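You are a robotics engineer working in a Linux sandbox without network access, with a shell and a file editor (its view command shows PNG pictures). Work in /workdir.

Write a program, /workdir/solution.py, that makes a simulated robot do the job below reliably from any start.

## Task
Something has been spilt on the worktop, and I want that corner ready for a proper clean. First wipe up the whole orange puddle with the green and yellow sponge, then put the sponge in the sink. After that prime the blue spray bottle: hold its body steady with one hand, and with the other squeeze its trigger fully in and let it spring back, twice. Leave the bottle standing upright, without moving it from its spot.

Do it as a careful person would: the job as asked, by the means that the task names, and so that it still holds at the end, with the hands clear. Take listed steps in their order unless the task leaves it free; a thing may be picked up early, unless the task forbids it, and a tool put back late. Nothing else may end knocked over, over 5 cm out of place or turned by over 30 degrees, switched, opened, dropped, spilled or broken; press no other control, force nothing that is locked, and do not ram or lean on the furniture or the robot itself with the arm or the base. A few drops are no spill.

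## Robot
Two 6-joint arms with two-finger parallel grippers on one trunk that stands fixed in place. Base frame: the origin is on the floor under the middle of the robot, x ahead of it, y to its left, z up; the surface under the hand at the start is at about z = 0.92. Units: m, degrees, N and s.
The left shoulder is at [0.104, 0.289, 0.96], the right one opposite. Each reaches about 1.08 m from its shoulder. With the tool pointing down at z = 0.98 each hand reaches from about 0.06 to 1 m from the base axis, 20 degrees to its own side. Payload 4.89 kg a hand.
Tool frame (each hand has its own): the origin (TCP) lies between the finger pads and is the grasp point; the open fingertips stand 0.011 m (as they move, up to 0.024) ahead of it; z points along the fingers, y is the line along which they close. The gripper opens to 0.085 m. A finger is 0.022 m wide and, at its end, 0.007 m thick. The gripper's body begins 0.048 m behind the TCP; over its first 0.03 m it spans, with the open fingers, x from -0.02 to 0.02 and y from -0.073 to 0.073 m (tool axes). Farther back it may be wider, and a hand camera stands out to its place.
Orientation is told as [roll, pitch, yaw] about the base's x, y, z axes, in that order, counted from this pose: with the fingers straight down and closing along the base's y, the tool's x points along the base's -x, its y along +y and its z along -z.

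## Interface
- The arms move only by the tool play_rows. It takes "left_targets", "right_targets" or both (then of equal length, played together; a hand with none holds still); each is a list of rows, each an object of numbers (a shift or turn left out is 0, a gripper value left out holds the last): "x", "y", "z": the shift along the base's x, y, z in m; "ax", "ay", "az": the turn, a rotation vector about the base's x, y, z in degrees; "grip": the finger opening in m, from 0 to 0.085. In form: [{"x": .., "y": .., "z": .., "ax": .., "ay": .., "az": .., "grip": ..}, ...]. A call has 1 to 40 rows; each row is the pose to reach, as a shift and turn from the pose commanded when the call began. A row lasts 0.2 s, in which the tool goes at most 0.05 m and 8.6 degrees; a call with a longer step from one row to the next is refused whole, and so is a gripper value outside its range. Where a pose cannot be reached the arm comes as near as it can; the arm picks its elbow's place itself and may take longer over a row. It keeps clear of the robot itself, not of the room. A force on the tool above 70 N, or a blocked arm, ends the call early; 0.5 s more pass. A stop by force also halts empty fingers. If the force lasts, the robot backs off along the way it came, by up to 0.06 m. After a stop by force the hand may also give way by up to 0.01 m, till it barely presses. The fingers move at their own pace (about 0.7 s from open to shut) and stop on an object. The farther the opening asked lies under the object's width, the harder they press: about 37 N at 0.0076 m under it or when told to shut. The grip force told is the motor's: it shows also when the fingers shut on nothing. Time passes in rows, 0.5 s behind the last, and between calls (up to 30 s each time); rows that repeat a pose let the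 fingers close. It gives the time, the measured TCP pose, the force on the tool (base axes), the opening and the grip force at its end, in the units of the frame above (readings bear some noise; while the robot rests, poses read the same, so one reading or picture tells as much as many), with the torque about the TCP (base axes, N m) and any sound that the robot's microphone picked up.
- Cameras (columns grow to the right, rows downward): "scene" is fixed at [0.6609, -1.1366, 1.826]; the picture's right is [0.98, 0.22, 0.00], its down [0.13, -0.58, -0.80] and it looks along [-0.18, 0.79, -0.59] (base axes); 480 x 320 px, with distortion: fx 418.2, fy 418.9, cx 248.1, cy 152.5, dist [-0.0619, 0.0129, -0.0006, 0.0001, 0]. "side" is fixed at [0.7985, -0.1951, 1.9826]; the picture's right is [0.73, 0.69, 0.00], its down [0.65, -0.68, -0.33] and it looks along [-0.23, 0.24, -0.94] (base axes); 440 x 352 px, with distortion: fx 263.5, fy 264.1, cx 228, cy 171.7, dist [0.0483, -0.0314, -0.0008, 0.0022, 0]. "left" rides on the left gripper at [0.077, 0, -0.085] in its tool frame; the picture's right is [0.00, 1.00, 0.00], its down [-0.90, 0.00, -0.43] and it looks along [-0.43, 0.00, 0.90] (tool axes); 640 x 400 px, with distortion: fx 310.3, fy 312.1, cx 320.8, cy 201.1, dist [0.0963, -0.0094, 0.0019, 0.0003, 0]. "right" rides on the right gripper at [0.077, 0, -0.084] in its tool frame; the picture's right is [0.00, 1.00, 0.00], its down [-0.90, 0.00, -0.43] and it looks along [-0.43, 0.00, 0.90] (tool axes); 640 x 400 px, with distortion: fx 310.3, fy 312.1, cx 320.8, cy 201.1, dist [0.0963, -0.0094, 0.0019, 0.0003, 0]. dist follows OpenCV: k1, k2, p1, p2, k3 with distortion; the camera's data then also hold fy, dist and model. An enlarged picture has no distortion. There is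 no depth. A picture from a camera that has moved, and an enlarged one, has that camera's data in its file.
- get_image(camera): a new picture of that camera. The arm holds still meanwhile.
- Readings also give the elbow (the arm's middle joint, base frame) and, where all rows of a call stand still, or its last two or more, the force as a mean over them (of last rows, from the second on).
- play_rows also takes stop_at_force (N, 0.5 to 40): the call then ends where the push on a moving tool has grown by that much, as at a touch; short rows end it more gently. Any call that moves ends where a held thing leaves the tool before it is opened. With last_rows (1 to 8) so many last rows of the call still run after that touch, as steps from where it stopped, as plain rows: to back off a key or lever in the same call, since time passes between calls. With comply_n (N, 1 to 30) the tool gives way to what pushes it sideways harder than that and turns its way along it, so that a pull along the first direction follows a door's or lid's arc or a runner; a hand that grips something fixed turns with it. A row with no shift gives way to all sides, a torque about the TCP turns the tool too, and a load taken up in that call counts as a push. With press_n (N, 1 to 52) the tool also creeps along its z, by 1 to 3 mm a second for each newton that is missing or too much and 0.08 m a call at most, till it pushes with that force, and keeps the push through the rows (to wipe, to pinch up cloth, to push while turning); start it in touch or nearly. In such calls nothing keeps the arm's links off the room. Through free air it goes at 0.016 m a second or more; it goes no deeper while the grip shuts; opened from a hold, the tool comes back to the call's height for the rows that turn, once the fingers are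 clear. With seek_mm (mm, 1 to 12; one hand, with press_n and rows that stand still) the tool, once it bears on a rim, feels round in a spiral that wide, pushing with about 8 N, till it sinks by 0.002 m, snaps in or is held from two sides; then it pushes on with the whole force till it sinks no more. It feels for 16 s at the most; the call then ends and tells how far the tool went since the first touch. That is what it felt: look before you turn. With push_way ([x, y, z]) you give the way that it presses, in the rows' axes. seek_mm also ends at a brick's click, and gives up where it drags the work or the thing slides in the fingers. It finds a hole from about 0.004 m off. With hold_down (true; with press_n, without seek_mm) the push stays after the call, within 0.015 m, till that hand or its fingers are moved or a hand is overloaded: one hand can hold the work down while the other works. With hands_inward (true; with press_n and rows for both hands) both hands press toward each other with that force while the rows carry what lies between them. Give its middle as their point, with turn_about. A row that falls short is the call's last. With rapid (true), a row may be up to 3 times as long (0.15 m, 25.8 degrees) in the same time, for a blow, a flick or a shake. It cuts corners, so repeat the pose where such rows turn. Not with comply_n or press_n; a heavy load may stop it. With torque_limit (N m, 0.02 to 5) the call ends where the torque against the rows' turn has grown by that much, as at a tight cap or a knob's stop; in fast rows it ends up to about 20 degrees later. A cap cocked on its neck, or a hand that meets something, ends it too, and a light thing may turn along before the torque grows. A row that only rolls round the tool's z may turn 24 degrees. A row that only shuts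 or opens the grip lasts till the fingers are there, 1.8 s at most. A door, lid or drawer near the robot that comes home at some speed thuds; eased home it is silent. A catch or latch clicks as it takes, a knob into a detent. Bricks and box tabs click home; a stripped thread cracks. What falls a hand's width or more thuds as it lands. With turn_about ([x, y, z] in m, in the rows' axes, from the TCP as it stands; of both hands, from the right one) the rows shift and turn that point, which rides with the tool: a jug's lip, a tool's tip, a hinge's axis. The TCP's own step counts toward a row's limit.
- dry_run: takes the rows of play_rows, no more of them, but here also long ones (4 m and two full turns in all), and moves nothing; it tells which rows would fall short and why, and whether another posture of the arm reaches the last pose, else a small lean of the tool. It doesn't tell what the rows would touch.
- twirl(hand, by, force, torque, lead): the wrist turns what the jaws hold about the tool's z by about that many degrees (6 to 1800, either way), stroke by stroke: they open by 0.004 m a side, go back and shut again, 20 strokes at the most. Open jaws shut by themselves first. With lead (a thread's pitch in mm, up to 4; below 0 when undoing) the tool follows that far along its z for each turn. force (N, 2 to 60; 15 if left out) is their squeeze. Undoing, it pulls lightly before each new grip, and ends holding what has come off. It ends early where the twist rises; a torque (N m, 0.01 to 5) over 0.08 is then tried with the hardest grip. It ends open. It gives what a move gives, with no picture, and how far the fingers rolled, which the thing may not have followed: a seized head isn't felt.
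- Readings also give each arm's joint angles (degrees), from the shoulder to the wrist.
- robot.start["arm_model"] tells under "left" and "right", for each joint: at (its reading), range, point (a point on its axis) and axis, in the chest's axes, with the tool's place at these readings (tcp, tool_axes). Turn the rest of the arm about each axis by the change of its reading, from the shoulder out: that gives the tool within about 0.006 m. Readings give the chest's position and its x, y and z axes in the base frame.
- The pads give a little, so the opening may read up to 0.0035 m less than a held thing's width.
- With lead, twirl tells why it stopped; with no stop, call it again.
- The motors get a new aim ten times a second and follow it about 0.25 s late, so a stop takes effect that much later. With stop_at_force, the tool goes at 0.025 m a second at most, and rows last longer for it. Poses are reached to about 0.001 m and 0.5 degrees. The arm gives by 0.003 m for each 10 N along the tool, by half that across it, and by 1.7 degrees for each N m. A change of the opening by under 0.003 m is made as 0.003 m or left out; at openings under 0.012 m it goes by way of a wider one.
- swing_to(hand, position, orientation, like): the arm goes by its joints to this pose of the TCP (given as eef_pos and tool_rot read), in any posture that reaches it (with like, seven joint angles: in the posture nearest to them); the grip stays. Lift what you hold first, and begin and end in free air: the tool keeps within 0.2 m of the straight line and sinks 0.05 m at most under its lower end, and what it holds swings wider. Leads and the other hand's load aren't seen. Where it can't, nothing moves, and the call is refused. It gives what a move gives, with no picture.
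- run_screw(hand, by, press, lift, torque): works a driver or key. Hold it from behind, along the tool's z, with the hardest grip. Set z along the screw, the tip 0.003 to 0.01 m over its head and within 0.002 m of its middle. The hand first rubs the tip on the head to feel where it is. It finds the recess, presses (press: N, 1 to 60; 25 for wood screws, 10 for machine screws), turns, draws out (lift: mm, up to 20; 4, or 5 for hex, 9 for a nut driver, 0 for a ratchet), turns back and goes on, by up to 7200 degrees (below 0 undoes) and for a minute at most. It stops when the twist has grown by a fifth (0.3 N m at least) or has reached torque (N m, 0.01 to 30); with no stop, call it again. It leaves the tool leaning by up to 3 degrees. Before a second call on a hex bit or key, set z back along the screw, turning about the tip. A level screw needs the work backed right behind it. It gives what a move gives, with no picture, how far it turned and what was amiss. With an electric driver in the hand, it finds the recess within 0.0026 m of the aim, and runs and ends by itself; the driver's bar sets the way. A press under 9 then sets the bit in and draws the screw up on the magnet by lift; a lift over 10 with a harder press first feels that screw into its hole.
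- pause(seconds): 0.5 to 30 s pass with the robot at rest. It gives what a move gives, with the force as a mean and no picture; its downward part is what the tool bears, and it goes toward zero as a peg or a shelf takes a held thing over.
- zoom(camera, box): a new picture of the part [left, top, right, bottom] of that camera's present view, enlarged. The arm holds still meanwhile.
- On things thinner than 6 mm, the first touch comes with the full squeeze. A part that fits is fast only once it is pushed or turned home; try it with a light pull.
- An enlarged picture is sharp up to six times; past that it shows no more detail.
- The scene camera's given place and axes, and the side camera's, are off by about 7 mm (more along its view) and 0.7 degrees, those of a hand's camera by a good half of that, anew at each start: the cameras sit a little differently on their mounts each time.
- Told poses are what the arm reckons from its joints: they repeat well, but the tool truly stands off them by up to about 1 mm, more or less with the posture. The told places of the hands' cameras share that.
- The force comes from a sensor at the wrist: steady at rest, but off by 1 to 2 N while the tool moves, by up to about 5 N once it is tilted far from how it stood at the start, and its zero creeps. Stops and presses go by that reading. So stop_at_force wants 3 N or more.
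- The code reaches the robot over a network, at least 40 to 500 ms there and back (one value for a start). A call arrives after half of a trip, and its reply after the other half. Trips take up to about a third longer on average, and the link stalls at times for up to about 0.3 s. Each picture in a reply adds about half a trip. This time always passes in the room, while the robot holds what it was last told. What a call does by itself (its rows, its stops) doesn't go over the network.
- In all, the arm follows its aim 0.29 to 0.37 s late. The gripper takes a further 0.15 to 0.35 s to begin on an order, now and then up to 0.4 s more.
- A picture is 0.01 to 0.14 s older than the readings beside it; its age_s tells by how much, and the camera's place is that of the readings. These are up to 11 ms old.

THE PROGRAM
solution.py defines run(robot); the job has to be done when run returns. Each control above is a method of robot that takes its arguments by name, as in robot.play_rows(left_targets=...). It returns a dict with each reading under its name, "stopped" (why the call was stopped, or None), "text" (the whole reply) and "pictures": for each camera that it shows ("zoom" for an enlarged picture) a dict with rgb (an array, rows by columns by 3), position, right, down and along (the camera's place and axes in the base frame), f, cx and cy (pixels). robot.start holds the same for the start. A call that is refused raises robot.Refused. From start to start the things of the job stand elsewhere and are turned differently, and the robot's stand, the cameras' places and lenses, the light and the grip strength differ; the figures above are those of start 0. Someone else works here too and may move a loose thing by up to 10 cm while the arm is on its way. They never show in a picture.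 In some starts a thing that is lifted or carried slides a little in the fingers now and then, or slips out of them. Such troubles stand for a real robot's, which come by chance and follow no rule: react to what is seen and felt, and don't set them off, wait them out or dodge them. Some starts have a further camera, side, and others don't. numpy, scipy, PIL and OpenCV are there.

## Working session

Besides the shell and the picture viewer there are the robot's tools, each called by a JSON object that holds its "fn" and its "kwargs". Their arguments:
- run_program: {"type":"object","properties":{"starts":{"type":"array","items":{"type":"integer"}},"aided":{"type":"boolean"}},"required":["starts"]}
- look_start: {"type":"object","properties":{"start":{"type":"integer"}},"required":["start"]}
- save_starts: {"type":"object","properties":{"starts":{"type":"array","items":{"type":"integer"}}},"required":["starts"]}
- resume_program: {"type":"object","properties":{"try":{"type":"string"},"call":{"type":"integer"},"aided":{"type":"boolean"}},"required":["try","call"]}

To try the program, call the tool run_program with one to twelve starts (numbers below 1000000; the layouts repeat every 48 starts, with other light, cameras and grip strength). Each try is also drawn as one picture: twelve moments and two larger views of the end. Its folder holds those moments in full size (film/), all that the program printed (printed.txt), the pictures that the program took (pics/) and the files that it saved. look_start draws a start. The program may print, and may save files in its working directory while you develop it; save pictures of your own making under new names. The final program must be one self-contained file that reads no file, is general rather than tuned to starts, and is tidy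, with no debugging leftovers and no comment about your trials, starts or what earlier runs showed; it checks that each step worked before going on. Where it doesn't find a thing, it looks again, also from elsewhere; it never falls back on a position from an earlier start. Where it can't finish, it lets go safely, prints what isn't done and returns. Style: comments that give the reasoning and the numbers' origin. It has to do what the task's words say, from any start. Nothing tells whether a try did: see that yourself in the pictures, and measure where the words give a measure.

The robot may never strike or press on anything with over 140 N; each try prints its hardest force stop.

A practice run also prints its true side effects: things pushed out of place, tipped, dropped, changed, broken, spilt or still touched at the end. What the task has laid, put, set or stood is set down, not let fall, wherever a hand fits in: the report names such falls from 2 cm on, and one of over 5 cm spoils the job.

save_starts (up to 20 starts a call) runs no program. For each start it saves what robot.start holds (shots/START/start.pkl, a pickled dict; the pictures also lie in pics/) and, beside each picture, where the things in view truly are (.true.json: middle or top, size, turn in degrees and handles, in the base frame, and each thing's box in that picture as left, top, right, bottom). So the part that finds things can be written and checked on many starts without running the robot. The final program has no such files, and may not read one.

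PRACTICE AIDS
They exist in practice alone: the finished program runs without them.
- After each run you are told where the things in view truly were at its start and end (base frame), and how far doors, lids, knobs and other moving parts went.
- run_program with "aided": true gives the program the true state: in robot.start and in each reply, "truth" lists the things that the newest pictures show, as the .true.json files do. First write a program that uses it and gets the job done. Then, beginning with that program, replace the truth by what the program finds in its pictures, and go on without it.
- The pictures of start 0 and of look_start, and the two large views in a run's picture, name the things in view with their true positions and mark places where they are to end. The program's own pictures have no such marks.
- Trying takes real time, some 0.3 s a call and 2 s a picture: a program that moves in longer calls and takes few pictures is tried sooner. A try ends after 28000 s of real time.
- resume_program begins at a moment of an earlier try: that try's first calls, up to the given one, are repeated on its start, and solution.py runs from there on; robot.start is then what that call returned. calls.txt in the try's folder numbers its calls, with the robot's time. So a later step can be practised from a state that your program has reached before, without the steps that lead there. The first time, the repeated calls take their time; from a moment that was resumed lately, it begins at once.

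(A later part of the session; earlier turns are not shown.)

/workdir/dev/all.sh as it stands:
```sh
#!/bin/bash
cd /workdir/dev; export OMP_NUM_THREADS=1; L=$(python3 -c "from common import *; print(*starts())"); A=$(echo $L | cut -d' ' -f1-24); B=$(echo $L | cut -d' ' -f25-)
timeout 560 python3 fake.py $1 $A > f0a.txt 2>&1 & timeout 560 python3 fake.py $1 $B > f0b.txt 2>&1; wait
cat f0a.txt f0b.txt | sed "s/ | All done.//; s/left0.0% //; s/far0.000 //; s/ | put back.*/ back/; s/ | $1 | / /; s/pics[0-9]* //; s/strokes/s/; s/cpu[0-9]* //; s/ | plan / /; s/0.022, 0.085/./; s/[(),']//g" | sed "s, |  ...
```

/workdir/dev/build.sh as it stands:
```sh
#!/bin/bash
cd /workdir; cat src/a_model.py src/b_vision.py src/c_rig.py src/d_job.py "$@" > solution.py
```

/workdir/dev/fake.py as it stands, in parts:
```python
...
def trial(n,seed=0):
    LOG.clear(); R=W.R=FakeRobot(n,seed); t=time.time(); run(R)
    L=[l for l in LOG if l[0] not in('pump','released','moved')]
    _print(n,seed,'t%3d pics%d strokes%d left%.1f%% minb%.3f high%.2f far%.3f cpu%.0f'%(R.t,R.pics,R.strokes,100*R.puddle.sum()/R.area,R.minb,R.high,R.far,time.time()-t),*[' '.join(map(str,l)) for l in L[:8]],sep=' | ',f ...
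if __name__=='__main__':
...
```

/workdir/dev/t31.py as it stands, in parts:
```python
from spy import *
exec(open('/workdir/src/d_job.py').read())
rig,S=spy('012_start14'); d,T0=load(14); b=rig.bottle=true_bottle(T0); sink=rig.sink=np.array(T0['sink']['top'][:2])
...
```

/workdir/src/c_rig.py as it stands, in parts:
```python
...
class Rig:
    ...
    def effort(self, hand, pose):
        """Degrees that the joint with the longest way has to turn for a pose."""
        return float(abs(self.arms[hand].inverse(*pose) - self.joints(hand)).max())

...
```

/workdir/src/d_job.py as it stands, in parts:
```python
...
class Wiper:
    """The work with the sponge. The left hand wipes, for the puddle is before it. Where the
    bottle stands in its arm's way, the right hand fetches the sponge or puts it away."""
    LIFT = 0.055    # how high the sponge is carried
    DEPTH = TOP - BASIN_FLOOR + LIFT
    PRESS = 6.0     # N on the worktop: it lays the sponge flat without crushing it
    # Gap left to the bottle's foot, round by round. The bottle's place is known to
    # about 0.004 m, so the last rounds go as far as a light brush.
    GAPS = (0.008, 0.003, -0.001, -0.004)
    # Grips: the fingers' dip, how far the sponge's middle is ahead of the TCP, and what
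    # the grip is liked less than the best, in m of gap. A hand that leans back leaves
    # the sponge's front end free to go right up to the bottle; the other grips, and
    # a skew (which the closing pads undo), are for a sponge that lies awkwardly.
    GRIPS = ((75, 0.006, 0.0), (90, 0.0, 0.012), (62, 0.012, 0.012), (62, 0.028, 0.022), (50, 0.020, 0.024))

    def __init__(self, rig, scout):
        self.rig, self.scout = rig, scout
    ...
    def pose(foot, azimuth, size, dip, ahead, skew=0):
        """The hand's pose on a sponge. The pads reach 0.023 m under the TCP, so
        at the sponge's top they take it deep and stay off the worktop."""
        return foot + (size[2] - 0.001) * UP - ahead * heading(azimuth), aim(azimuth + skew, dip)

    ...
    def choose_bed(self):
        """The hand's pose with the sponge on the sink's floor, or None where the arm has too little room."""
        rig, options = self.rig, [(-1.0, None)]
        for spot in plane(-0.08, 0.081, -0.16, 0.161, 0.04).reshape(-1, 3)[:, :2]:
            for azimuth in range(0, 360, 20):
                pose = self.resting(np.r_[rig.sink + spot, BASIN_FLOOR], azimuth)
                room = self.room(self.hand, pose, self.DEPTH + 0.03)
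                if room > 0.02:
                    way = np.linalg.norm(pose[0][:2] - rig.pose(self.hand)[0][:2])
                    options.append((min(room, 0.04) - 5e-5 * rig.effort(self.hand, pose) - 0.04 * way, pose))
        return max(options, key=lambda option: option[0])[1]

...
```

View /workdir/dev/a.png

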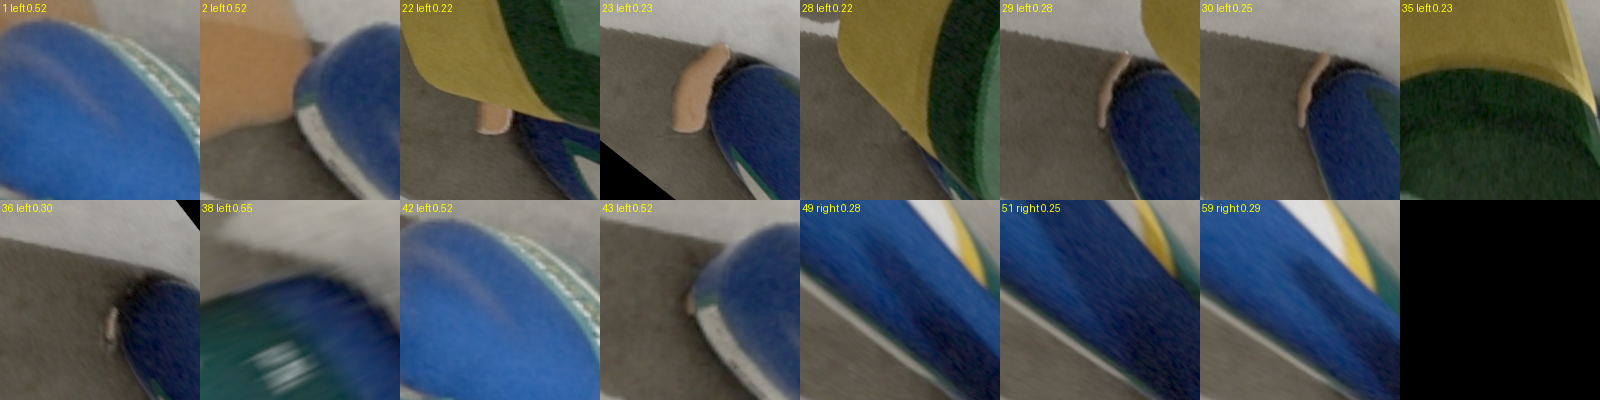

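```bash
cd /workdir && python3 - <<'E'
p='src/d_job.py'; s=open(p).read()
s=s.replace("""    # Gap left to the bottle's foot, round by round. The bottle's place is known to
    # about 0.004 m, so the last rounds go as far as a light brush.
    GAPS = (0.008, 0.003, -0.001, -0.004)""","""    # Gap left to the bottle's foot, round by round. The bottle's place is known to about
    # 0.004 m: where a strip of orange still shows by it, the sponge may brush it lightly.
    GAPS = (0.008, 0.003, -0.004, -0.006)""")
s=s.replace("""                    way = np.linalg.norm(pose[0][:2] - rig.pose(self.hand)[0][:2])
                    options.append((min(room, 0.04) - 5e-5 * rig.effort(self.hand, pose) - 0.04 * way, pose))""",
"""                    dislike = 5e-5 * rig.effort(self.hand, pose) + 0.08 * np.linalg.norm(spot)    # the middle is best
                    options.append((min(room, 0.04) - dislike, pose))""")
open(p,'w').write(s)
p='dev/fake.py'; s=open(p).read()
s=s.replace("R.high,R.far,time.time()-t),","R.high,R.far,time.time()-t),'bed%s'%(100*(R.sponge.foot[:2]-R.sink)).round().astype(int),")
open(p,'w').write(s)
E
bash dev/all.sh 0
```

```text
0 t147 s2 minb0.010 high0.22 bed[4 0] L75 left 180 30 0.022 0.065 -90 0 10
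1 t146 s2 minb0.010 high0.14 bed[0 8] L75 right 0 40 . -90 0 20
2 t204 s2 minb0.012 high0.17 far0.030 bed[0 0] L75 right 180 24 0.032 0.085 90 0 20 back
3 t165 s2 minb0.006 high0.21 bed[4 0] L75 left 0 24 . -90 0 40
4 t204 s3 minb0.012 high0.33 bed[0 0] L75 R75 right 0 24 . -90 0 20
5 t157 s2 minb0.012 high0.19 bed[ 4 -4] L75 !unreachable left [0.65 -0.29 1.04] !unreachable left [0.65 -0.29 1.04] left 180 24 . -90 0 10
6 t165 s3 minb0.011 high0.25 bed[0 0] L75 right 0 24 . -90 0 20
7 t188 s2 minb0.012 high0.12 bed[0 0] L75 R75 right 0 24 . 90 0 20
8 t146 s2 minb0.012 high0.15 bed[4 0] L75 right 180 30 0.042 0.085 90 0 20
9 t157 s2 minb0.011 high0.17 bed[ -4 -12] L75 !unreachable left [0.53 -0.37 1.04] !unreachable left [0.53 -0.37 1.04] left 0 24 . -90 0 30
10 t146 s2 minb0.012 high0.21 bed[ 0 -8] L75 !unreachable left [0.66 -0.28 1.04] !unreachable left [0.66 -0.28 1.04] right 0 24 . -90 0 20
11 t145 s2 minb0.012 high0.23 bed[ 0 -4] L75 right 180 24 . 90 0 20
12 t203 s3 minb0.006 high0.21 bed[ 4 -4] R75 L75 !unreachable left [0.65 -0.29 1.04] !unreachable left [0.65 -0.29 1.04] right 0 24 . 90 0 40
13 t177 s2 minb0.012 high0.12 bed[0 0] L75 R75 right 0 24 . -90 0 20
14 t343 s11 minb-0.005 high0.12 bed[4 0] R75 L62 right 180 24 . -90 -10 40
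15 t145 s2 minb0.004 high0.13 bed[4 0] L75 left 180 24 . -90 -10 20
16 t147 s2 minb0.006 high0.16 bed[4 0] L75 left 0 30 0.032 0.085 90 0 40
17 t192 s2 minb0.012 high0.12 bed[0 0] L75 R75 right 0 24 . -90 0 20
18 t165 s2 minb0.012 high0.24 bed[0 8] L75 left 180 24 . -90 0 10
19 t147 s2 minb0.012 high0.14 bed[4 4] L75 right 180 24 . 90 0 10
20 t161 s2 minb0.012 high0.20 bed[4 0] L75 left 180 24 . -90 0 10
21 t215 s2 minb0.012 high0.12 bed[0 0] R75 L75 R75 left 0 24 . -90 0 20
22 t151 s2 minb0.010 high0.15 bed[4 4] L75 right 180 24 . 90 0 20
23 t158 s2 minb0.015 high0.32 bed[ 0 -4] L75 right 0 30 0.032 0.085 -90 0 20
24 t236 s3 minb0.012 high0.20 bed[0 0] R75 L75 R75 left 0 24 . 90 0 20
25 t183 s2 minb0.012 high0.36 bed[4 4] R75 L75 left 0 30 . 90 0 20
26 t146 s2 minb0.012 high0.19 bed[ 0 -8] L75 right 180 24 . 90 0 20
27 t164 s3 minb0.015 high0.18 bed[4 0] L75 right 0 30 0.032 0.085 -90 0 20
28 t148 s2 minb0.015 high0.17 bed[0 0] L75 right 0 30 0.032 0.085 -90 0 20
29 t150 s2 minb0.012 high0.25 bed[0 8] L75 left 0 24 . 90 0 20
30 t211 s4 minb0.012 high0.12 bed[ 0 -8] R75 L75 left 0 40 0.032 0.085 -90 0 20
31 t199 s2 minb0.012 high0.13 bed[4 4] L75 right 180 24 0.032 0.085 90 0 20 back
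32 t154 s2 minb-0.003 high0.31 bed[ 4 -4] L75 left 0 24 . -90 -20 20
33 t153 s2 minb0.011 high0.24 bed[0 0] L75 left 0 30 . 90 0 30
34 t145 s2 minb0.004 high0.18 bed[4 0] L75 left 180 50 0.032 0.045 -90 -10 20
35 t143 s2 minb0.015 high0.39 bed[0 0] L75 left 0 30 0.032 0.085 90 0 20
36 t229 s2 minb0.000 high0.13 bed[ 4 -4] R75 L75 left 0 50 0.042 0.085 90 0 20 back
37 t148 s2 minb0.012 high0.26 bed[4 0] L75 right 180 24 . 90 0 20
38 t148 s2 minb0.012 high0.13 bed[ 0 -4] L75 left 180 24 . -90 0 10
40 t164 s3 minb0.010 high0.14 bed[0 0] L75 left 180 24 . -90 0 10
41 t154 s2 minb0.012 high0.35 bed[4 0] L75 right 0 24 . -90 0 20
42 t152 s2 minb0.012 high0.28 bed[4 0] L75 right 180 24 . 90 0 20
43 t146 s2 minb0.012 high0.14 bed[4 0] L75 right 180 24 . 90 0 20
44 t162 s2 minb0.012 high0.31 bed[4 0] L75 right 180 24 . 90 0 20
45 t173 s3 minb0.007 high0.20 bed[4 0] L75 left 0 50 0.032 0.065 -90 0 20
46 t146 s2 minb0.012 high0.18 bed[0 0] L75 left 180 24 . -90 0 10
47 t147 s2 minb0.004 high0.25 bed[4 0] L75 right 180 24 . 90 10 20
```

```bash
cd /workdir && sed -i 's/room = self.room(self.hand, pose, self.DEPTH + 0.03)/room = self.room(self.hand, pose, self.DEPTH + 0.06)/' src/d_job.py && bash dev/all.sh 0 | grep -v "^[0-9]* t[0-9]* s[23] minb0.0[01][0-9] high0.[12][0-9] bed\[[ 0-9-]*\] L75 [lr]"; echo; bash dev/all.sh 2
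```

```text
2 t204 s2 minb0.012 high0.17 far0.030 bed[0 0] L75 right 180 24 0.032 0.085 90 0 20 back
4 t204 s3 minb0.012 high0.33 bed[0 0] L75 R75 right 0 24 . -90 0 20
7 t188 s2 minb0.012 high0.12 bed[0 0] L75 R75 right 0 24 . 90 0 20
12 t202 s3 minb0.006 high0.21 bed[0 0] R75 L75 right 0 24 . 90 0 40
13 t177 s2 minb0.012 high0.12 bed[0 0] L75 R75 right 0 24 . -90 0 20
14 t343 s11 minb-0.005 high0.12 bed[4 0] R75 L62 right 180 24 . -90 -10 40
17 t192 s2 minb0.012 high0.12 bed[0 0] L75 R75 right 0 24 . -90 0 20
21 t215 s2 minb0.012 high0.12 bed[0 0] R75 L75 R75 left 0 24 . -90 0 20
23 t193 s2 minb0.015 high0.12 bed[0 0] L75 R75 right 0 30 0.032 0.085 -90 0 20
24 t236 s3 minb0.012 high0.20 bed[0 0] R75 L75 R75 left 0 24 . 90 0 20
25 t182 s2 minb0.012 high0.36 bed[0 8] R75 L75 left 0 30 . 90 0 20
30 t211 s4 minb0.012 high0.12 bed[ 0 -8] R75 L75 left 0 40 0.032 0.085 -90 0 20
32 t154 s2 minb-0.003 high0.31 bed[ 4 -4] L75 left 0 24 . -90 -20 20
35 t143 s2 minb0.015 high0.39 bed[0 0] L75 left 0 30 0.032 0.085 90 0 20
36 t229 s2 minb0.000 high0.13 bed[ 4 -4] R75 L75 left 0 50 0.042 0.085 90 0 20 back
41 t154 s2 minb0.012 high0.35 bed[4 0] L75 right 0 24 . -90 0 20

0 t147 s2 minb0.010 high0.22 bed[4 0] L75 left 180 30 0.022 0.065 -90 0 10
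1 t146 s2 minb0.010 high0.15 bed[0 8] L75 right 0 40 . -90 0 20
2 t203 s2 minb0.012 high0.17 far0.030 bed[0 0] L75 right 180 24 0.032 0.085 90 0 20 back
3 t153 s2 minb0.006 high0.25 bed[4 0] L75 left 0 24 . -90 0 40
4 t197 s2 minb0.012 high0.34 bed[0 0] L75 R75 right 0 24 . -90 0 20
5 t156 s2 minb0.012 high0.20 bed[0 0] L75 left 180 24 . -90 0 10
6 t153 s2 minb0.012 high0.22 bed[0 0] L75 right 0 24 . -90 0 20
7 t188 s2 minb0.012 high0.12 bed[0 0] L75 R75 right 0 24 . 90 0 20
8 t148 s2 minb0.011 high0.19 bed[0 0] L75 right 180 30 0.042 0.085 90 0 20
9 t196 s2 minb0.011 high0.24 bed[0 0] R75 L75 left 0 24 . -90 0 30
10 t143 s2 minb0.011 high0.24 bed[0 8] L75 right 0 24 . -90 0 20
11 t160 s3 minb0.012 high0.25 bed[ 0 -4] L75 right 180 24 . 90 0 20
12 t211 s3 minb0.006 high0.23 bed[0 0] R75 L75 right 0 24 . 90 0 40
13 t177 s2 minb0.012 high0.12 bed[0 0] L75 R75 right 0 24 . -90 0 20
14 t343 s11 minb-0.005 high0.12 bed[4 0] R75 L62 right 180 24 . -90 -10 40
15 t146 s2 minb0.004 high0.16 bed[0 0] L75 left 180 24 . -90 -10 20
16 t147 s2 minb0.006 high0.16 bed[4 0] L75 left 0 30 0.032 0.085 90 0 40
17 t192 s2 minb0.012 high0.12 bed[0 0] L75 R75 right 0 24 . -90 0 20
18 t150 s2 minb0.012 high0.26 bed[0 0] L75 left 180 24 . -90 0 10
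19 t146 s2 minb0.012 high0.13 bed[0 8] L75 right 180 24 . 90 0 10
20 t163 s2 minb0.012 high0.36 bed[4 0] L75 left 180 24 . -90 0 10
21 t216 s2 minb0.012 high0.12 bed[0 0] R75 L75 R75 left 0 24 . -90 0 20
22 t148 s2 minb0.012 high0.17 bed[0 8] L75 right 180 24 . 90 0 20
23 t193 s2 minb0.015 high0.12 bed[0 0] L75 R75 right 0 30 0.032 0.085 -90 0 20
24 t192 s2 minb0.012 high0.30 bed[0 0] L75 R75 left 0 24 . 90 0 20
25 t183 s2 minb0.012 high0.36 bed[0 8] R75 L75 left 0 30 . 90 0 20
26 t161 s2 minb0.012 high0.21 bed[4 0] L75 right 180 24 . 90 0 20
27 t150 s2 minb0.015 high0.16 bed[4 0] L75 right 0 30 0.032 0.085 -90 0 20
28 t144 s2 minb0.015 high0.13 bed[4 0] L75 right 0 30 0.032 0.085 -90 0 20
29 t151 s2 minb0.012 high0.25 bed[0 8] L75 left 0 24 . 90 0 20
30 t213 s4 minb0.012 high0.12 bed[ 0 -8] R62 L75 left 0 40 0.032 0.085 -90 0 20
31 t216 s3 minb0.012 high0.12 bed[0 4] L75 right 180 24 0.032 0.085 90 0 20 back
32 t158 s2 minb-0.003 high0.33 bed[4 0] L75 left 0 24 . -90 -20 20
33 t153 s2 minb0.011 high0.24 bed[0 0] L75 left 0 30 . 90 0 30
34 t163 s3 minb0.004 high0.19 bed[ 4 -4] L75 left 180 50 0.032 0.045 -90 -10 20
35 t153 s3 minb0.015 high0.37 bed[0 0] L75 left 0 30 0.032 0.085 90 0 20
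36 t230 s2 minb0.000 high0.13 bed[ 4 -4] R75 L75 left 0 50 0.042 0.085 90 0 20 back
37 t148 s2 minb0.012 high0.24 bed[ 4 -4] L75 right 180 24 . 90 0 20
38 t149 s2 minb0.012 high0.14 bed[ 0 -4] L75 left 180 24 . -90 0 10
40 t153 s2 minb0.012 high0.24 bed[0 0] L75 left 180 24 . -90 0 10
41 t146 s2 minb0.012 high0.18 bed[4 0] L75 right 0 24 . -90 0 20
42 t151 s2 minb0.012 high0.17 bed[4 0] L75 right 180 24 . 90 0 20
43 t145 s2 minb0.012 high0.14 bed[4 0] L75 right 180 24 . 90 0 20
44 t161 s3 minb0.012 high0.15 bed[4 4] L75 right 180 24 . 90 0 20
45 t173 s3 minb0.007 high0.20 bed[4 0] L75 left 0 50 0.032 0.065 -90 0 20
46 t145 s2 minb0.012 high0.17 bed[4 0] L75 left 180 24 . -90 0 10
47 t145 s2 minb0.004 high0.16 bed[4 0] L75 right 180 24 . 90 10 20
```

```bash
cd /workdir && bash dev/build.sh dev/x_log.py && python3 -c "import ast;ast.parse(open('solution.py').read())"
```

```text
(no output)
```

{"fn": "run_program", "kwargs": {"starts": [100850,336056,14952,480055,912031,3730,275,592596,47966,189,960016,7247]}}

```text
start 100850: the program ran to its end; ended at 249 s after 123 calls; force stops 0; side effects: none; picture: runs/018_start100850/film.png
truly, at the start (base frame, m): sponge middle [0.459, 0.225, 0.936]; sink top [0.664, -0.153, 0.736], turned -90.0 degrees; glass cleaner spray middle [0.688, 0.534, 1.055], turned -4.0 degrees; glass cleaner spray trigger middle [0.651, 0.537, 1.145], turned to -0.0 degrees (shut 0.0, open 20.0)
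truly, at the end (base frame, m): sponge middle [0.666, -0.153, 0.752]; sink top [0.664, -0.153, 0.736], turned -90.0 degrees; glass cleaner spray middle [0.685, 0.533, 1.055], turned -8.0 degrees; glass cleaner spray trigger middle [0.648, 0.538, 1.145], turned to -0.0 degrees (shut 0.0, open 20.0); tap spout middle [0.891, -0.196, 1.143], turned to 0.0 degrees (shut 0.0, open -70.0)
truly, parts that move: glass cleaner spray trigger turns from 0 (shut) to 20 (open) degrees: -0 at the start, -0 to 20 on the way, -0 at the end; tap spout turns from 0 (shut) to -70 (open) degrees: 0 at the start, 0 to 0 on the way, 0 at the end; cotton bud box lid turns from 0 (shut) to 110 (open) degrees: -0 at the start, -0 to -0 on the way, -0 at the end; deodorant can button slides from 0 (shut) to 3 (open) mm: -0 at the start, -0 to -0 on the way, -0 at the end; tap lever turns from 0 (shut) to 28 (open) degrees: -0 at the start, -0 to -0 on the way, -0 at the end; air freshener can button slides from 0 (shut) to 3 (open) mm: -0 at the start, -0 to -0 on the way, -0 at the end; hand soap bottle pump slides from 0 (shut) to 13 (open) mm: -0 at the start, -0 to -0 on the way, -0 at the end
All done.

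start 336056: the program ran to its end; ended at 167 s after 89 calls; force stops 0; side effects: none; picture: runs/018_start336056/film.png
truly, at the start (base frame, m): sponge middle [0.419, 0.176, 0.936]; sink top [0.664, -0.153, 0.736], turned -90.0 degrees; glass cleaner spray middle [0.647, 0.522, 1.055], turned 70.0 degrees; glass cleaner spray trigger middle [0.635, 0.487, 1.145], turned to -0.0 degrees (shut 0.0, open 20.0); sink plug middle [0.544, -0.133, 0.75], turned -90.0 degrees
truly, at the end (base frame, m): sponge middle [0.7, -0.153, 0.752]; sink top [0.664, -0.153, 0.736], turned -90.0 degrees; glass cleaner spray middle [0.648, 0.521, 1.055], turned 70.0 degrees; glass cleaner spray trigger middle [0.636, 0.487, 1.145], turned to -0.0 degrees (shut 0.0, open 20.0); tap spout middle [0.891, -0.196, 1.143], turned to 0.0 degrees (shut 0.0, open -70.0)
truly, parts that move: glass cleaner spray trigger turns from 0 (shut) to 20 (open) degrees: -0 at the start, -0 to 20 on the way, -0 at the end; tap spout turns from 0 (shut) to -70 (open) degrees: 0 at the start, 0 to 0 on the way, 0 at the end; corner cupboard door turns from 0 (shut) to 88 (open) degrees: 0 at the start, 0 to 0 on the way, 0 at the end; hand soap bottle pump slides from 0 (shut) to 13 (open) mm: -0 at the start, -0 to -0 on the way, -0 at the end; tap lever turns from 0 (shut) to 28 (open) degrees: -0 at the start, -0 to -0 on the way, -0 at the end; deodorant can button slides from 0 (shut) to 3 (open) mm: -0 at the start, -0 to -0 on the way, -0 at the end; cotton bud box lid turns from 0 (shut) to 110 (open) degrees: -0 at the start, -0 to -0 on the way, -0 at the end; air freshener can button slides from 0 (shut) to 3 (open) mm: -0 at the start, -0 to -0 on the way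, -0 at the end
All done.

start 14952: the program ran to its end; ended at 320 s after 125 calls; force stops 0; side effects: none; picture: runs/018_start14952/film.png
truly, at the start (base frame, m): sponge middle [0.67, 0.099, 0.936]; sink top [0.664, -0.253, 0.736], turned -90.0 degrees; glass cleaner spray middle [0.5, 0.146, 1.055], turned 107.0 degrees; glass cleaner spray trigger middle [0.51, 0.11, 1.145], turned to -0.0 degrees (shut 0.0, open 20.0); deodorant can button middle [0.894, 0.622, 1.134], slid to -0.0 (shut 0.0, open 0.003); deodorant can middle [0.894, 0.622, 1.025], turned -40.0 degrees; cotton bud box lid middle [0.818, 0.688, 0.981], turned to -0.0 degrees (shut 0.0, open 110.0)
truly, at the end (base frame, m): sponge middle [0.662, -0.256, 0.752]; sink top [0.664, -0.253, 0.736], turned -90.0 degrees; glass cleaner spray middle [0.5, 0.145, 1.055], turned 107.0 degrees; glass cleaner spray trigger middle [0.51, 0.11, 1.145], turned to -0.0 degrees (shut 0.0, open 20.0); tap spout middle [0.891, -0.296, 1.143], turned to 0.0 degrees (shut 0.0, open -70.0)
truly, parts that move: glass cleaner spray trigger turns from 0 (shut) to 20 (open) degrees: -0 at the start, -0 to 20 on the way, -0 at the end; deodorant can button slides from 0 (shut) to 3 (open) mm: -0 at the start, -0 to -0 on the way, -0 at the end; cotton bud box lid turns from 0 (shut) to 110 (open) degrees: -0 at the start, -0 to -0 on the way, -0 at the end; tap spout turns from 0 (shut) to -70 (open) degrees: 0 at the start, 0 to 0 on the way, 0 at the end; hand soap bottle pump slides from 0 (shut) to 13 (open) mm: -0 at the start, -0 to -0 on the way, -0 at the end; tap lever turns from 0 (shut) to 28 (open) degrees: -0 at the start, -0 to -0 on the way, -0 at the end;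 air freshener can button slides from 0 (shut) to 3 (open) mm: -0 at the start, -0 to -0 on the way, -0 at the end
All done.

start 480055: the program ran to its end; ended at 226 s after 106 calls; force stops 0; side effects: none; picture: runs/018_start480055/film.png
truly, at the start (base frame, m): sponge middle [0.541, 0.134, 0.936]; sink top [0.614, -0.203, 0.736], turned -90.0 degrees; glass cleaner spray middle [0.402, 0.098, 1.055], turned -49.0 degrees; glass cleaner spray trigger middle [0.378, 0.125, 1.145], turned to -0.0 degrees (shut 0.0, open 20.0); deodorant can button middle [0.844, 0.672, 1.134], slid to -0.0 (shut 0.0, open 0.003); deodorant can middle [0.844, 0.672, 1.025], turned -40.0 degrees; hand soap bottle pump middle [0.902, 0.173, 1.084], slid to -0.0 (shut 0.0, open 0.013); cotton bud box lid middle [0.768, 0.738, 0.981], turned to -0.0 degrees (shut 0.0, open 110.0); air freshener can button middle [0.895, 0.669, 1.034], slid to -0.0 (shut 0.0, open 0.003); china duck middle [0.82, 0.111, 0.985], turned -50.0 degrees; hand soap bottle middle [0.898, 0.178, 0.991], turned 40.0 degrees; cotton bud box middle [0.768, 0.738, 0.948], turned -86.0 degrees; nail brush middle [0.827, 0.101, 0.966], turned -50.0 degrees; air freshener can middle [0.895, 0.669, 0.975], turned -40.0 degrees
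truly, at the end (base frame, m): sponge middle [0.614, -0.203, 0.752]; sink top [0.614, -0.203, 0.736], turned -90.0 degrees; glass cleaner spray middle [0.402, 0.098, 1.055], turned -49.0 degrees; glass cleaner spray trigger middle [0.378, 0.126, 1.145], turned to -0.0 degrees (shut 0.0, open 20.0); tap spout middle [0.841, -0.246, 1.143], turned to 0.0 degrees (shut 0.0, open -70.0)
truly, parts that move: glass cleaner spray trigger turns from 0 (shut) to 20 (open) degrees: -0 at the start, -0 to 20 on the way, -0 at the end; deodorant can button slides from 0 (shut) to 3 (open) mm: -0 at the start, -0 to -0 on the way, -0 at the end; hand soap bottle pump slides from 0 (shut) to 13 (open) mm: -0 at the start, -0 to -0 on the way, -0 at the end; cotton bud box lid turns from 0 (shut) to 110 (open) degrees: -0 at the start, -0 to -0 on the way, -0 at the end; air freshener can button slides from 0 (shut) to 3 (open) mm: -0 at the start, -0 to -0 on the way, -0 at the end; tap spout turns from 0 (shut) to -70 (open) degrees: 0 at the start, 0 to 0 on the way, 0 at the end; tap lever turns from 0 (shut) to 28 (open) degrees: -0 at the start, -0 to -0 on the way, -0 at the end
All done.

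start 912031: the program ran to its end; ended at 273 s after 123 calls; force stops 0; side effects: none; picture: runs/018_start912031/film.png
truly, at the start (base frame, m): sponge middle [0.439, 0.273, 0.936]; sink top [0.664, -0.203, 0.736], turned -90.0 degrees; glass cleaner spray middle [0.735, 0.462, 1.055], turned 19.0 degrees; glass cleaner spray trigger middle [0.7, 0.45, 1.145], turned to -0.0 degrees (shut 0.0, open 20.0)
truly, at the end (base frame, m): sponge middle [0.66, -0.124, 0.752]; sink top [0.664, -0.203, 0.736], turned -90.0 degrees; glass cleaner spray middle [0.735, 0.462, 1.055], turned 19.0 degrees; glass cleaner spray trigger middle [0.701, 0.45, 1.145], turned to -0.0 degrees (shut 0.0, open 20.0); tap spout middle [0.891, -0.246, 1.143], turned to 0.0 degrees (shut 0.0, open -70.0)
truly, parts that move: glass cleaner spray trigger turns from 0 (shut) to 20 (open) degrees: -0 at the start, -0 to 20 on the way, -0 at the end; tap spout turns from 0 (shut) to -70 (open) degrees: 0 at the start, 0 to 0 on the way, 0 at the end; corner cupboard door turns from 0 (shut) to 88 (open) degrees: 0 at the start, 0 to 0 on the way, 0 at the end; hand soap bottle pump slides from 0 (shut) to 13 (open) mm: -0 at the start, -0 to -0 on the way, -0 at the end; tap lever turns from 0 (shut) to 28 (open) degrees: -0 at the start, -0 to -0 on the way, -0 at the end; deodorant can button slides from 0 (shut) to 3 (open) mm: -0 at the start, -0 to -0 on the way, -0 at the end; cotton bud box lid turns from 0 (shut) to 110 (open) degrees: -0 at the start, -0 to -0 on the way, -0 at the end; air freshener can button slides from 0 (shut) to 3 (open) mm: -0 at the start, -0 to -0 on the way, -0 at the end
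All done.

start 3730: the program ran to its end; ended at 192 s after 95 calls; force stops 0; side effects: none; picture: runs/018_start3730/film.png
truly, at the start (base frame, m): sponge middle [0.392, 0.317, 0.936]; sink top [0.564, -0.202, 0.736], turned -90.0 degrees; glass cleaner spray middle [0.539, 0.496, 1.055], turned 17.0 degrees; glass cleaner spray trigger middle [0.504, 0.485, 1.145], turned to -0.0 degrees (shut 0.0, open 20.0); tap spout middle [0.791, -0.246, 1.143], turned to 0.0 degrees (shut 0.0, open -70.0); tap lever middle [0.791, -0.179, 1.011], turned to -0.0 degrees (shut 0.0, open 28.0); deodorant can button middle [0.794, 0.672, 1.134], slid to -0.0 (shut 0.0, open 0.003)
truly, at the end (base frame, m): sponge middle [0.6, -0.202, 0.752]; sink top [0.564, -0.202, 0.736], turned -90.0 degrees; glass cleaner spray middle [0.539, 0.495, 1.055], turned 18.0 degrees; glass cleaner spray trigger middle [0.504, 0.484, 1.145], turned to -0.0 degrees (shut 0.0, open 20.0); tap spout middle [0.791, -0.246, 1.143], turned to 0.0 degrees (shut 0.0, open -70.0)
truly, parts that move: glass cleaner spray trigger turns from 0 (shut) to 20 (open) degrees: -0 at the start, -0 to 20 on the way, -0 at the end; tap spout turns from 0 (shut) to -70 (open) degrees: 0 at the start, 0 to 0 on the way, 0 at the end; tap lever turns from 0 (shut) to 28 (open) degrees: -0 at the start, -0 to -0 on the way, -0 at the end; deodorant can button slides from 0 (shut) to 3 (open) mm: -0 at the start, -0 to -0 on the way, -0 at the end; corner cupboard door turns from 0 (shut) to 88 (open) degrees: 0 at the start, 0 to 0 on the way, 0 at the end; hand soap bottle pump slides from 0 (shut) to 13 (open) mm: -0 at the start, -0 to -0 on the way, -0 at the end; sink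 cupboard door turns from 0 (shut) to 100 (open) degrees: 0 at the start, 0 to 0 on the way, 0 at the end; cotton bud box lid turns from 0 (shut) to 110 (open) degrees: -0 at the start, -0 to -0 on the way, -0 at the end
All done.

start 275: the program ran to its end; ended at 186 s after 95 calls; force stops 0; side effects: none; picture: runs/018_start275/film.png
truly, at the start (base frame, m): sponge middle [0.454, 0.296, 0.936]; sink top [0.664, -0.203, 0.736], turned -90.0 degrees; glass cleaner spray middle [0.627, 0.116, 1.055], turned 158.0 degrees; glass cleaner spray trigger middle [0.661, 0.103, 1.145], turned to -0.0 degrees (shut 0.0, open 20.0); deodorant can button middle [0.894, 0.672, 1.134], slid to -0.0 (shut 0.0, open 0.003); deodorant can middle [0.894, 0.672, 1.025], turned -40.0 degrees; cotton bud box lid middle [0.818, 0.738, 0.981], turned to -0.0 degrees (shut 0.0, open 110.0); cotton bud box middle [0.818, 0.738, 0.948], turned -86.0 degrees; air freshener can button middle [0.945, 0.669, 1.034], slid to -0.0 (shut 0.0, open 0.003); wire basket middle [0.865, 0.728, 0.943], turned -90.0 degrees; air freshener can middle [0.945, 0.669, 0.975], turned -40.0 degrees; china duck middle [0.87, 0.111, 0.985], turned -50.0 degrees
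truly, at the end (base frame, m): sponge middle [0.666, -0.202, 0.752]; sink top [0.664, -0.203, 0.736], turned -90.0 degrees; glass cleaner spray middle [0.628, 0.115, 1.055], turned 159.0 degrees; glass cleaner spray trigger middle [0.662, 0.102, 1.145], turned to -0.0 degrees (shut 0.0, open 20.0); tap spout middle [0.891, -0.246, 1.143], turned to 0.0 degrees (shut 0.0, open -70.0)
truly, parts that move: glass cleaner spray trigger turns from 0 (shut) to 20 (open) degrees: -0 at the start, -0 to 20 on the way, -0 at the end; deodorant can button slides from 0 (shut) to 3 (open) mm: -0 at the start, -0 to -0 on the way, -0 at the end; cotton bud box lid turns from 0 (shut) to 110 (open) degrees: -0 at the start, -0 to -0 on the way, -0 at the end; air freshener can button slides from 0 (shut) to 3 (open) mm: -0 at the start, -0 to -0 on the way, -0 at the end; tap spout turns from 0 (shut) to -70 (open) degrees: 0 at the start, 0 to 0 on the way, 0 at the end; tap lever turns from 0 (shut) to 28 (open) degrees: -0 at the start, -0 to -0 on the way, -0 at the end; sink cupboard door turns from 0 (shut) to 100 (open) degrees: 0 at the start, 0 to 0 on the way, 0 at the end; hand soap bottle pump slides from 0 (shut) to 13 (open) mm: -0 at the start, -0 to -0 on the way, -0 at the end
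All done.

start 592596: the program ran to its end; ended at 265 s after 138 calls; force stops 0; side effects: none; picture: runs/018_start592596/film.png
truly, at the start (base frame, m): sponge middle [0.5, 0.11, 0.936]; sink top [0.614, -0.203, 0.736], turned -90.0 degrees; glass cleaner spray middle [0.422, 0.278, 1.055], turned 167.0 degrees; glass cleaner spray trigger middle [0.458, 0.27, 1.145], turned to -0.0 degrees (shut 0.0, open 20.0); tap spout middle [0.841, -0.246, 1.143], turned to 0.0 degrees (shut 0.0, open -70.0); tap lever middle [0.841, -0.179, 1.011], turned to -0.0 degrees (shut 0.0, open 28.0); sink plug middle [0.494, -0.183, 0.75], turned -90.0 degrees; deodorant can button middle [0.844, 0.672, 1.134], slid to -0.0 (shut 0.0, open 0.003)
truly, at the end (base frame, m): sponge middle [0.646, -0.238, 0.752]; sink top [0.614, -0.203, 0.736], turned -90.0 degrees; glass cleaner spray middle [0.424, 0.276, 1.055], turned 167.0 degrees; glass cleaner spray trigger middle [0.459, 0.267, 1.145], turned to -0.0 degrees (shut 0.0, open 20.0); tap spout middle [0.841, -0.246, 1.143], turned to 0.0 degrees (shut 0.0, open -70.0)
truly, parts that move: glass cleaner spray trigger turns from 0 (shut) to 20 (open) degrees: -0 at the start, -0 to 20 on the way, -0 at the end; tap spout turns from 0 (shut) to -70 (open) degrees: 0 at the start, 0 to 0 on the way, 0 at the end; tap lever turns from 0 (shut) to 28 (open) degrees: -0 at the start, -0 to -0 on the way, -0 at the end; deodorant can button slides from 0 (shut) to 3 (open) mm: -0 at the start, -0 to -0 on the way, -0 at the end; hand soap bottle pump slides from 0 (shut) to 13 (open) mm: -0 at the start, -0 to -0 on the way, -0 at the end; air freshener can button slides from 0 (shut) to 3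 (open) mm: -0 at the start, -0 to -0 on the way, -0 at the end; cotton bud box lid turns from 0 (shut) to 110 (open) degrees: -0 at the start, -0 to -0 on the way, -0 at the end
All done.

start 47966: the program ran to its end; ended at 349 s after 142 calls; force stops 0; side effects: none; picture: runs/018_start47966/film.png
truly, at the start (base frame, m): sponge middle [0.4, 0.181, 0.936]; sink top [0.564, -0.152, 0.736], turned -90.0 degrees; glass cleaner spray middle [0.356, 0.394, 1.055], turned 44.0 degrees; tap spout middle [0.791, -0.196, 1.143], turned to 0.0 degrees (shut 0.0, open -70.0); deodorant can button middle [0.794, 0.722, 1.134], slid to -0.0 (shut 0.0, open 0.003); tap lever middle [0.791, -0.129, 1.011], turned to -0.0 degrees (shut 0.0, open 28.0); cotton bud box lid middle [0.718, 0.788, 0.981], turned to -0.0 degrees (shut 0.0, open 110.0); deodorant can middle [0.794, 0.722, 1.025], turned -40.0 degrees; cotton bud box middle [0.718, 0.788, 0.948], turned -86.0 degrees; tall beaker middle [0.794, -0.5, 0.985], turned -88.0 degrees; small tile brush middle [0.727, -0.534, 0.943], turned -80.0 degrees; air freshener can button middle [0.845, 0.719, 1.034], slid to -0.0 (shut 0.0, open 0.003); wire basket middle [0.765, 0.778, 0.943], turned -90.0 degrees; toothpaste tube middle [0.757, -0.594, 1.006], turned 10.0 degrees; air freshener can middle [0.845, 0.719, 0.975], turned -40.0 degrees; blue tray middle [0.783, -0.536, 0.952], turned -88.0 degrees
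truly, at the end (base frame, m): sponge middle [0.525, -0.305, 0.752]; sink top [0.564, -0.152, 0.736], turned -90.0 degrees; glass cleaner spray middle [0.355, 0.394, 1.055], turned 44.0 degrees; glass cleaner spray trigger middle [0.328, 0.369, 1.145], turned to -0.0 degrees (shut 0.0, open 20.0); tap spout middle [0.791, -0.196, 1.143], turned to 0.0 degrees (shut 0.0, open -70.0)
truly, parts that move: tap spout turns from 0 (shut) to -70 (open) degrees: 0 at the start, 0 to 0 on the way, 0 at the end; deodorant can button slides from 0 (shut) to 3 (open) mm: -0 at the start, -0 to -0 on the way, -0 at the end; tap lever turns from 0 (shut) to 28 (open) degrees: -0 at the start, -0 to -0 on the way, -0 at the end; cotton bud box lid turns from 0 (shut) to 110 (open) degrees: -0 at the start, -0 to -0 on the way, -0 at the end; air freshener can button slides from 0 (shut) to 3 (open) mm: -0 at the start, -0 to -0 on the way, -0 at the end; glass cleaner spray trigger turns from 0 (shut) to 20 (open) degrees: -0 at the start, -0 to 20 on the way, -0 at the end; hand soap bottle pump slides from 0 (shut) to 13 (open) mm: -0 at the start, -0 to -0 on the way, -0 at the end; sink cupboard door turns from 0 (shut) to 100 (open) degrees: 0 at the start, 0 to 0 on the way, 0 at the end
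All done.

start 189: the program ran to its end; ended at 222 s after 97 calls; force stops 0; side effects: none; picture: runs/018_start189/film.png
truly, at the start (base frame, m): sponge middle [0.469, 0.09, 0.936]; sink top [0.564, -0.203, 0.736], turned -90.0 degrees; glass cleaner spray middle [0.527, 0.486, 1.055], turned 1.0 degrees; glass cleaner spray trigger middle [0.49, 0.485, 1.145], turned to -0.0 degrees (shut 0.0, open 20.0); deodorant can button middle [0.794, 0.672, 1.134], slid to -0.0 (shut 0.0, open 0.003); cotton bud box lid middle [0.718, 0.738, 0.981], turned to -0.0 degrees (shut 0.0, open 110.0); deodorant can middle [0.794, 0.672, 1.025], turned -40.0 degrees; cotton bud box middle [0.718, 0.738, 0.948], turned -86.0 degrees; wire basket middle [0.765, 0.728, 0.943], turned -90.0 degrees; air freshener can middle [0.845, 0.669, 0.975], turned -40.0 degrees
truly, at the end (base frame, m): sponge middle [0.602, -0.206, 0.752]; sink top [0.564, -0.203, 0.736], turned -90.0 degrees; glass cleaner spray middle [0.526, 0.485, 1.055], turned 1.0 degrees; glass cleaner spray trigger middle [0.49, 0.484, 1.145], turned to -0.0 degrees (shut 0.0, open 20.0); tap spout middle [0.791, -0.246, 1.143], turned to 0.0 degrees (shut 0.0, open -70.0)
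truly, parts that move: glass cleaner spray trigger turns from 0 (shut) to 20 (open) degrees: -0 at the start, -0 to 20 on the way, -0 at the end; deodorant can button slides from 0 (shut) to 3 (open) mm: -0 at the start, -0 to -0 on the way, -0 at the end; cotton bud box lid turns from 0 (shut) to 110 (open) degrees: -0 at the start, -0 to -0 on the way, -0 at the end; tap spout turns from 0 (shut) to -70 (open) degrees: 0 at the start, 0 to 0 on the way, 0 at the end; hand soap bottle pump slides from 0 (shut) to 13 (open) mm: -0 at the start, -0 to -0 on the way, -0 at the end; tap lever turns from 0 (shut) to 28 (open) degrees: -0 at the start, -0 to -0 on the way, -0 at the end; corner cupboard door turns from 0 (shut) to 88 (open) degrees: 0 at the start, 0 to 0 on the way, 0 at the end; sink cupboard door turns from 0 (shut) to 100 (open) degrees: 0 at the start, 0 to 0 on the way, 0 at the end
All done.

start 960016: the program ran to its end; ended at 183 s after 95 calls; force stops 0; side effects: none; picture: runs/018_start960016/film.png
truly, at the start (base frame, m): sponge middle [0.403, 0.087, 0.936]; sink top [0.564, -0.253, 0.736], turned -90.0 degrees; glass cleaner spray middle [0.651, 0.37, 1.055], turned 178.0 degrees; glass cleaner spray trigger middle [0.687, 0.369, 1.145], turned to -0.0 degrees (shut 0.0, open 20.0); deodorant can button middle [0.794, 0.622, 1.134], slid to -0.0 (shut 0.0, open 0.003); deodorant can middle [0.794, 0.622, 1.025], turned -40.0 degrees; cotton bud box lid middle [0.718, 0.688, 0.981], turned to -0.0 degrees (shut 0.0, open 110.0); cotton bud box middle [0.718, 0.688, 0.948], turned -86.0 degrees; air freshener can button middle [0.845, 0.619, 1.034], slid to -0.0 (shut 0.0, open 0.003)
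truly, at the end (base frame, m): sponge middle [0.606, -0.257, 0.752]; sink top [0.564, -0.253, 0.736], turned -90.0 degrees; glass cleaner spray middle [0.651, 0.369, 1.055], turned 178.0 degrees; glass cleaner spray trigger middle [0.688, 0.367, 1.145], turned to -0.0 degrees (shut 0.0, open 20.0); tap spout middle [0.791, -0.296, 1.143], turned to 0.0 degrees (shut 0.0, open -70.0)
truly, parts that move: glass cleaner spray trigger turns from 0 (shut) to 20 (open) degrees: -0 at the start, -0 to 20 on the way, -0 at the end; deodorant can button slides from 0 (shut) to 3 (open) mm: -0 at the start, -0 to -0 on the way, -0 at the end; cotton bud box lid turns from 0 (shut) to 110 (open) degrees: -0 at the start, -0 to -0 on the way, -0 at the end; air freshener can button slides from 0 (shut) to 3 (open) mm: -0 at the start, -0 to -0 on the way, -0 at the end; tap spout turns from 0 (shut) to -70 (open) degrees: 0 at the start, 0 to 0 on the way, 0 at the end; hand soap bottle pump slides from 0 (shut) to 13 (open) mm: -0 at the start, -0 to -0 on the way, -0 at the end; tap lever turns from 0 (shut) to 28 (open) degrees: -0 at the start, -0 to -0 on the way, -0 at the end
All done.

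start 7247: the program ran to its end; ended at 198 s after 90 calls; force stops 0; side effects: none; picture: runs/018_start7247/film.png
truly, at the start (base frame, m): sponge middle [0.396, 0.291, 0.936]; sink top [0.614, -0.153, 0.736], turned -90.0 degrees; glass cleaner spray middle [0.568, 0.377, 1.055], turned 84.0 degrees; glass cleaner spray trigger middle [0.564, 0.341, 1.145], turned to -0.0 degrees (shut 0.0, open 20.0)
truly, at the end (base frame, m): sponge middle [0.649, -0.152, 0.752]; sink top [0.614, -0.153, 0.736], turned -90.0 degrees; glass cleaner spray middle [0.568, 0.377, 1.055], turned 84.0 degrees; glass cleaner spray trigger middle [0.564, 0.341, 1.145], turned to -0.0 degrees (shut 0.0, open 20.0); tap spout middle [0.841, -0.196, 1.143], turned to 0.0 degrees (shut 0.0, open -70.0)
truly, parts that move: glass cleaner spray trigger turns from 0 (shut) to 20 (open) degrees: -0 at the start, -0 to 20 on the way, -0 at the end; tap spout turns from 0 (shut) to -70 (open) degrees: 0 at the start, 0 to 0 on the way, 0 at the end; cotton bud box lid turns from 0 (shut) to 110 (open) degrees: -0 at the start, -0 to -0 on the way, -0 at the end; deodorant can button slides from 0 (shut) to 3 (open) mm: -0 at the start, -0 to -0 on the way, -0 at the end; air freshener can button slides from 0 (shut) to 3 (open) mm: -0 at the start, -0 to -0 on the way, -0 at the end; tap lever turns from 0 (shut) to 28 (open) degrees: -0 at the start, -0 to -0 on the way, -0 at the end; hand soap bottle pump slides from 0 (shut) to 13 (open) mm: -0 at the start, -0 to -0 on the way, -0 at the end
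All done.
```

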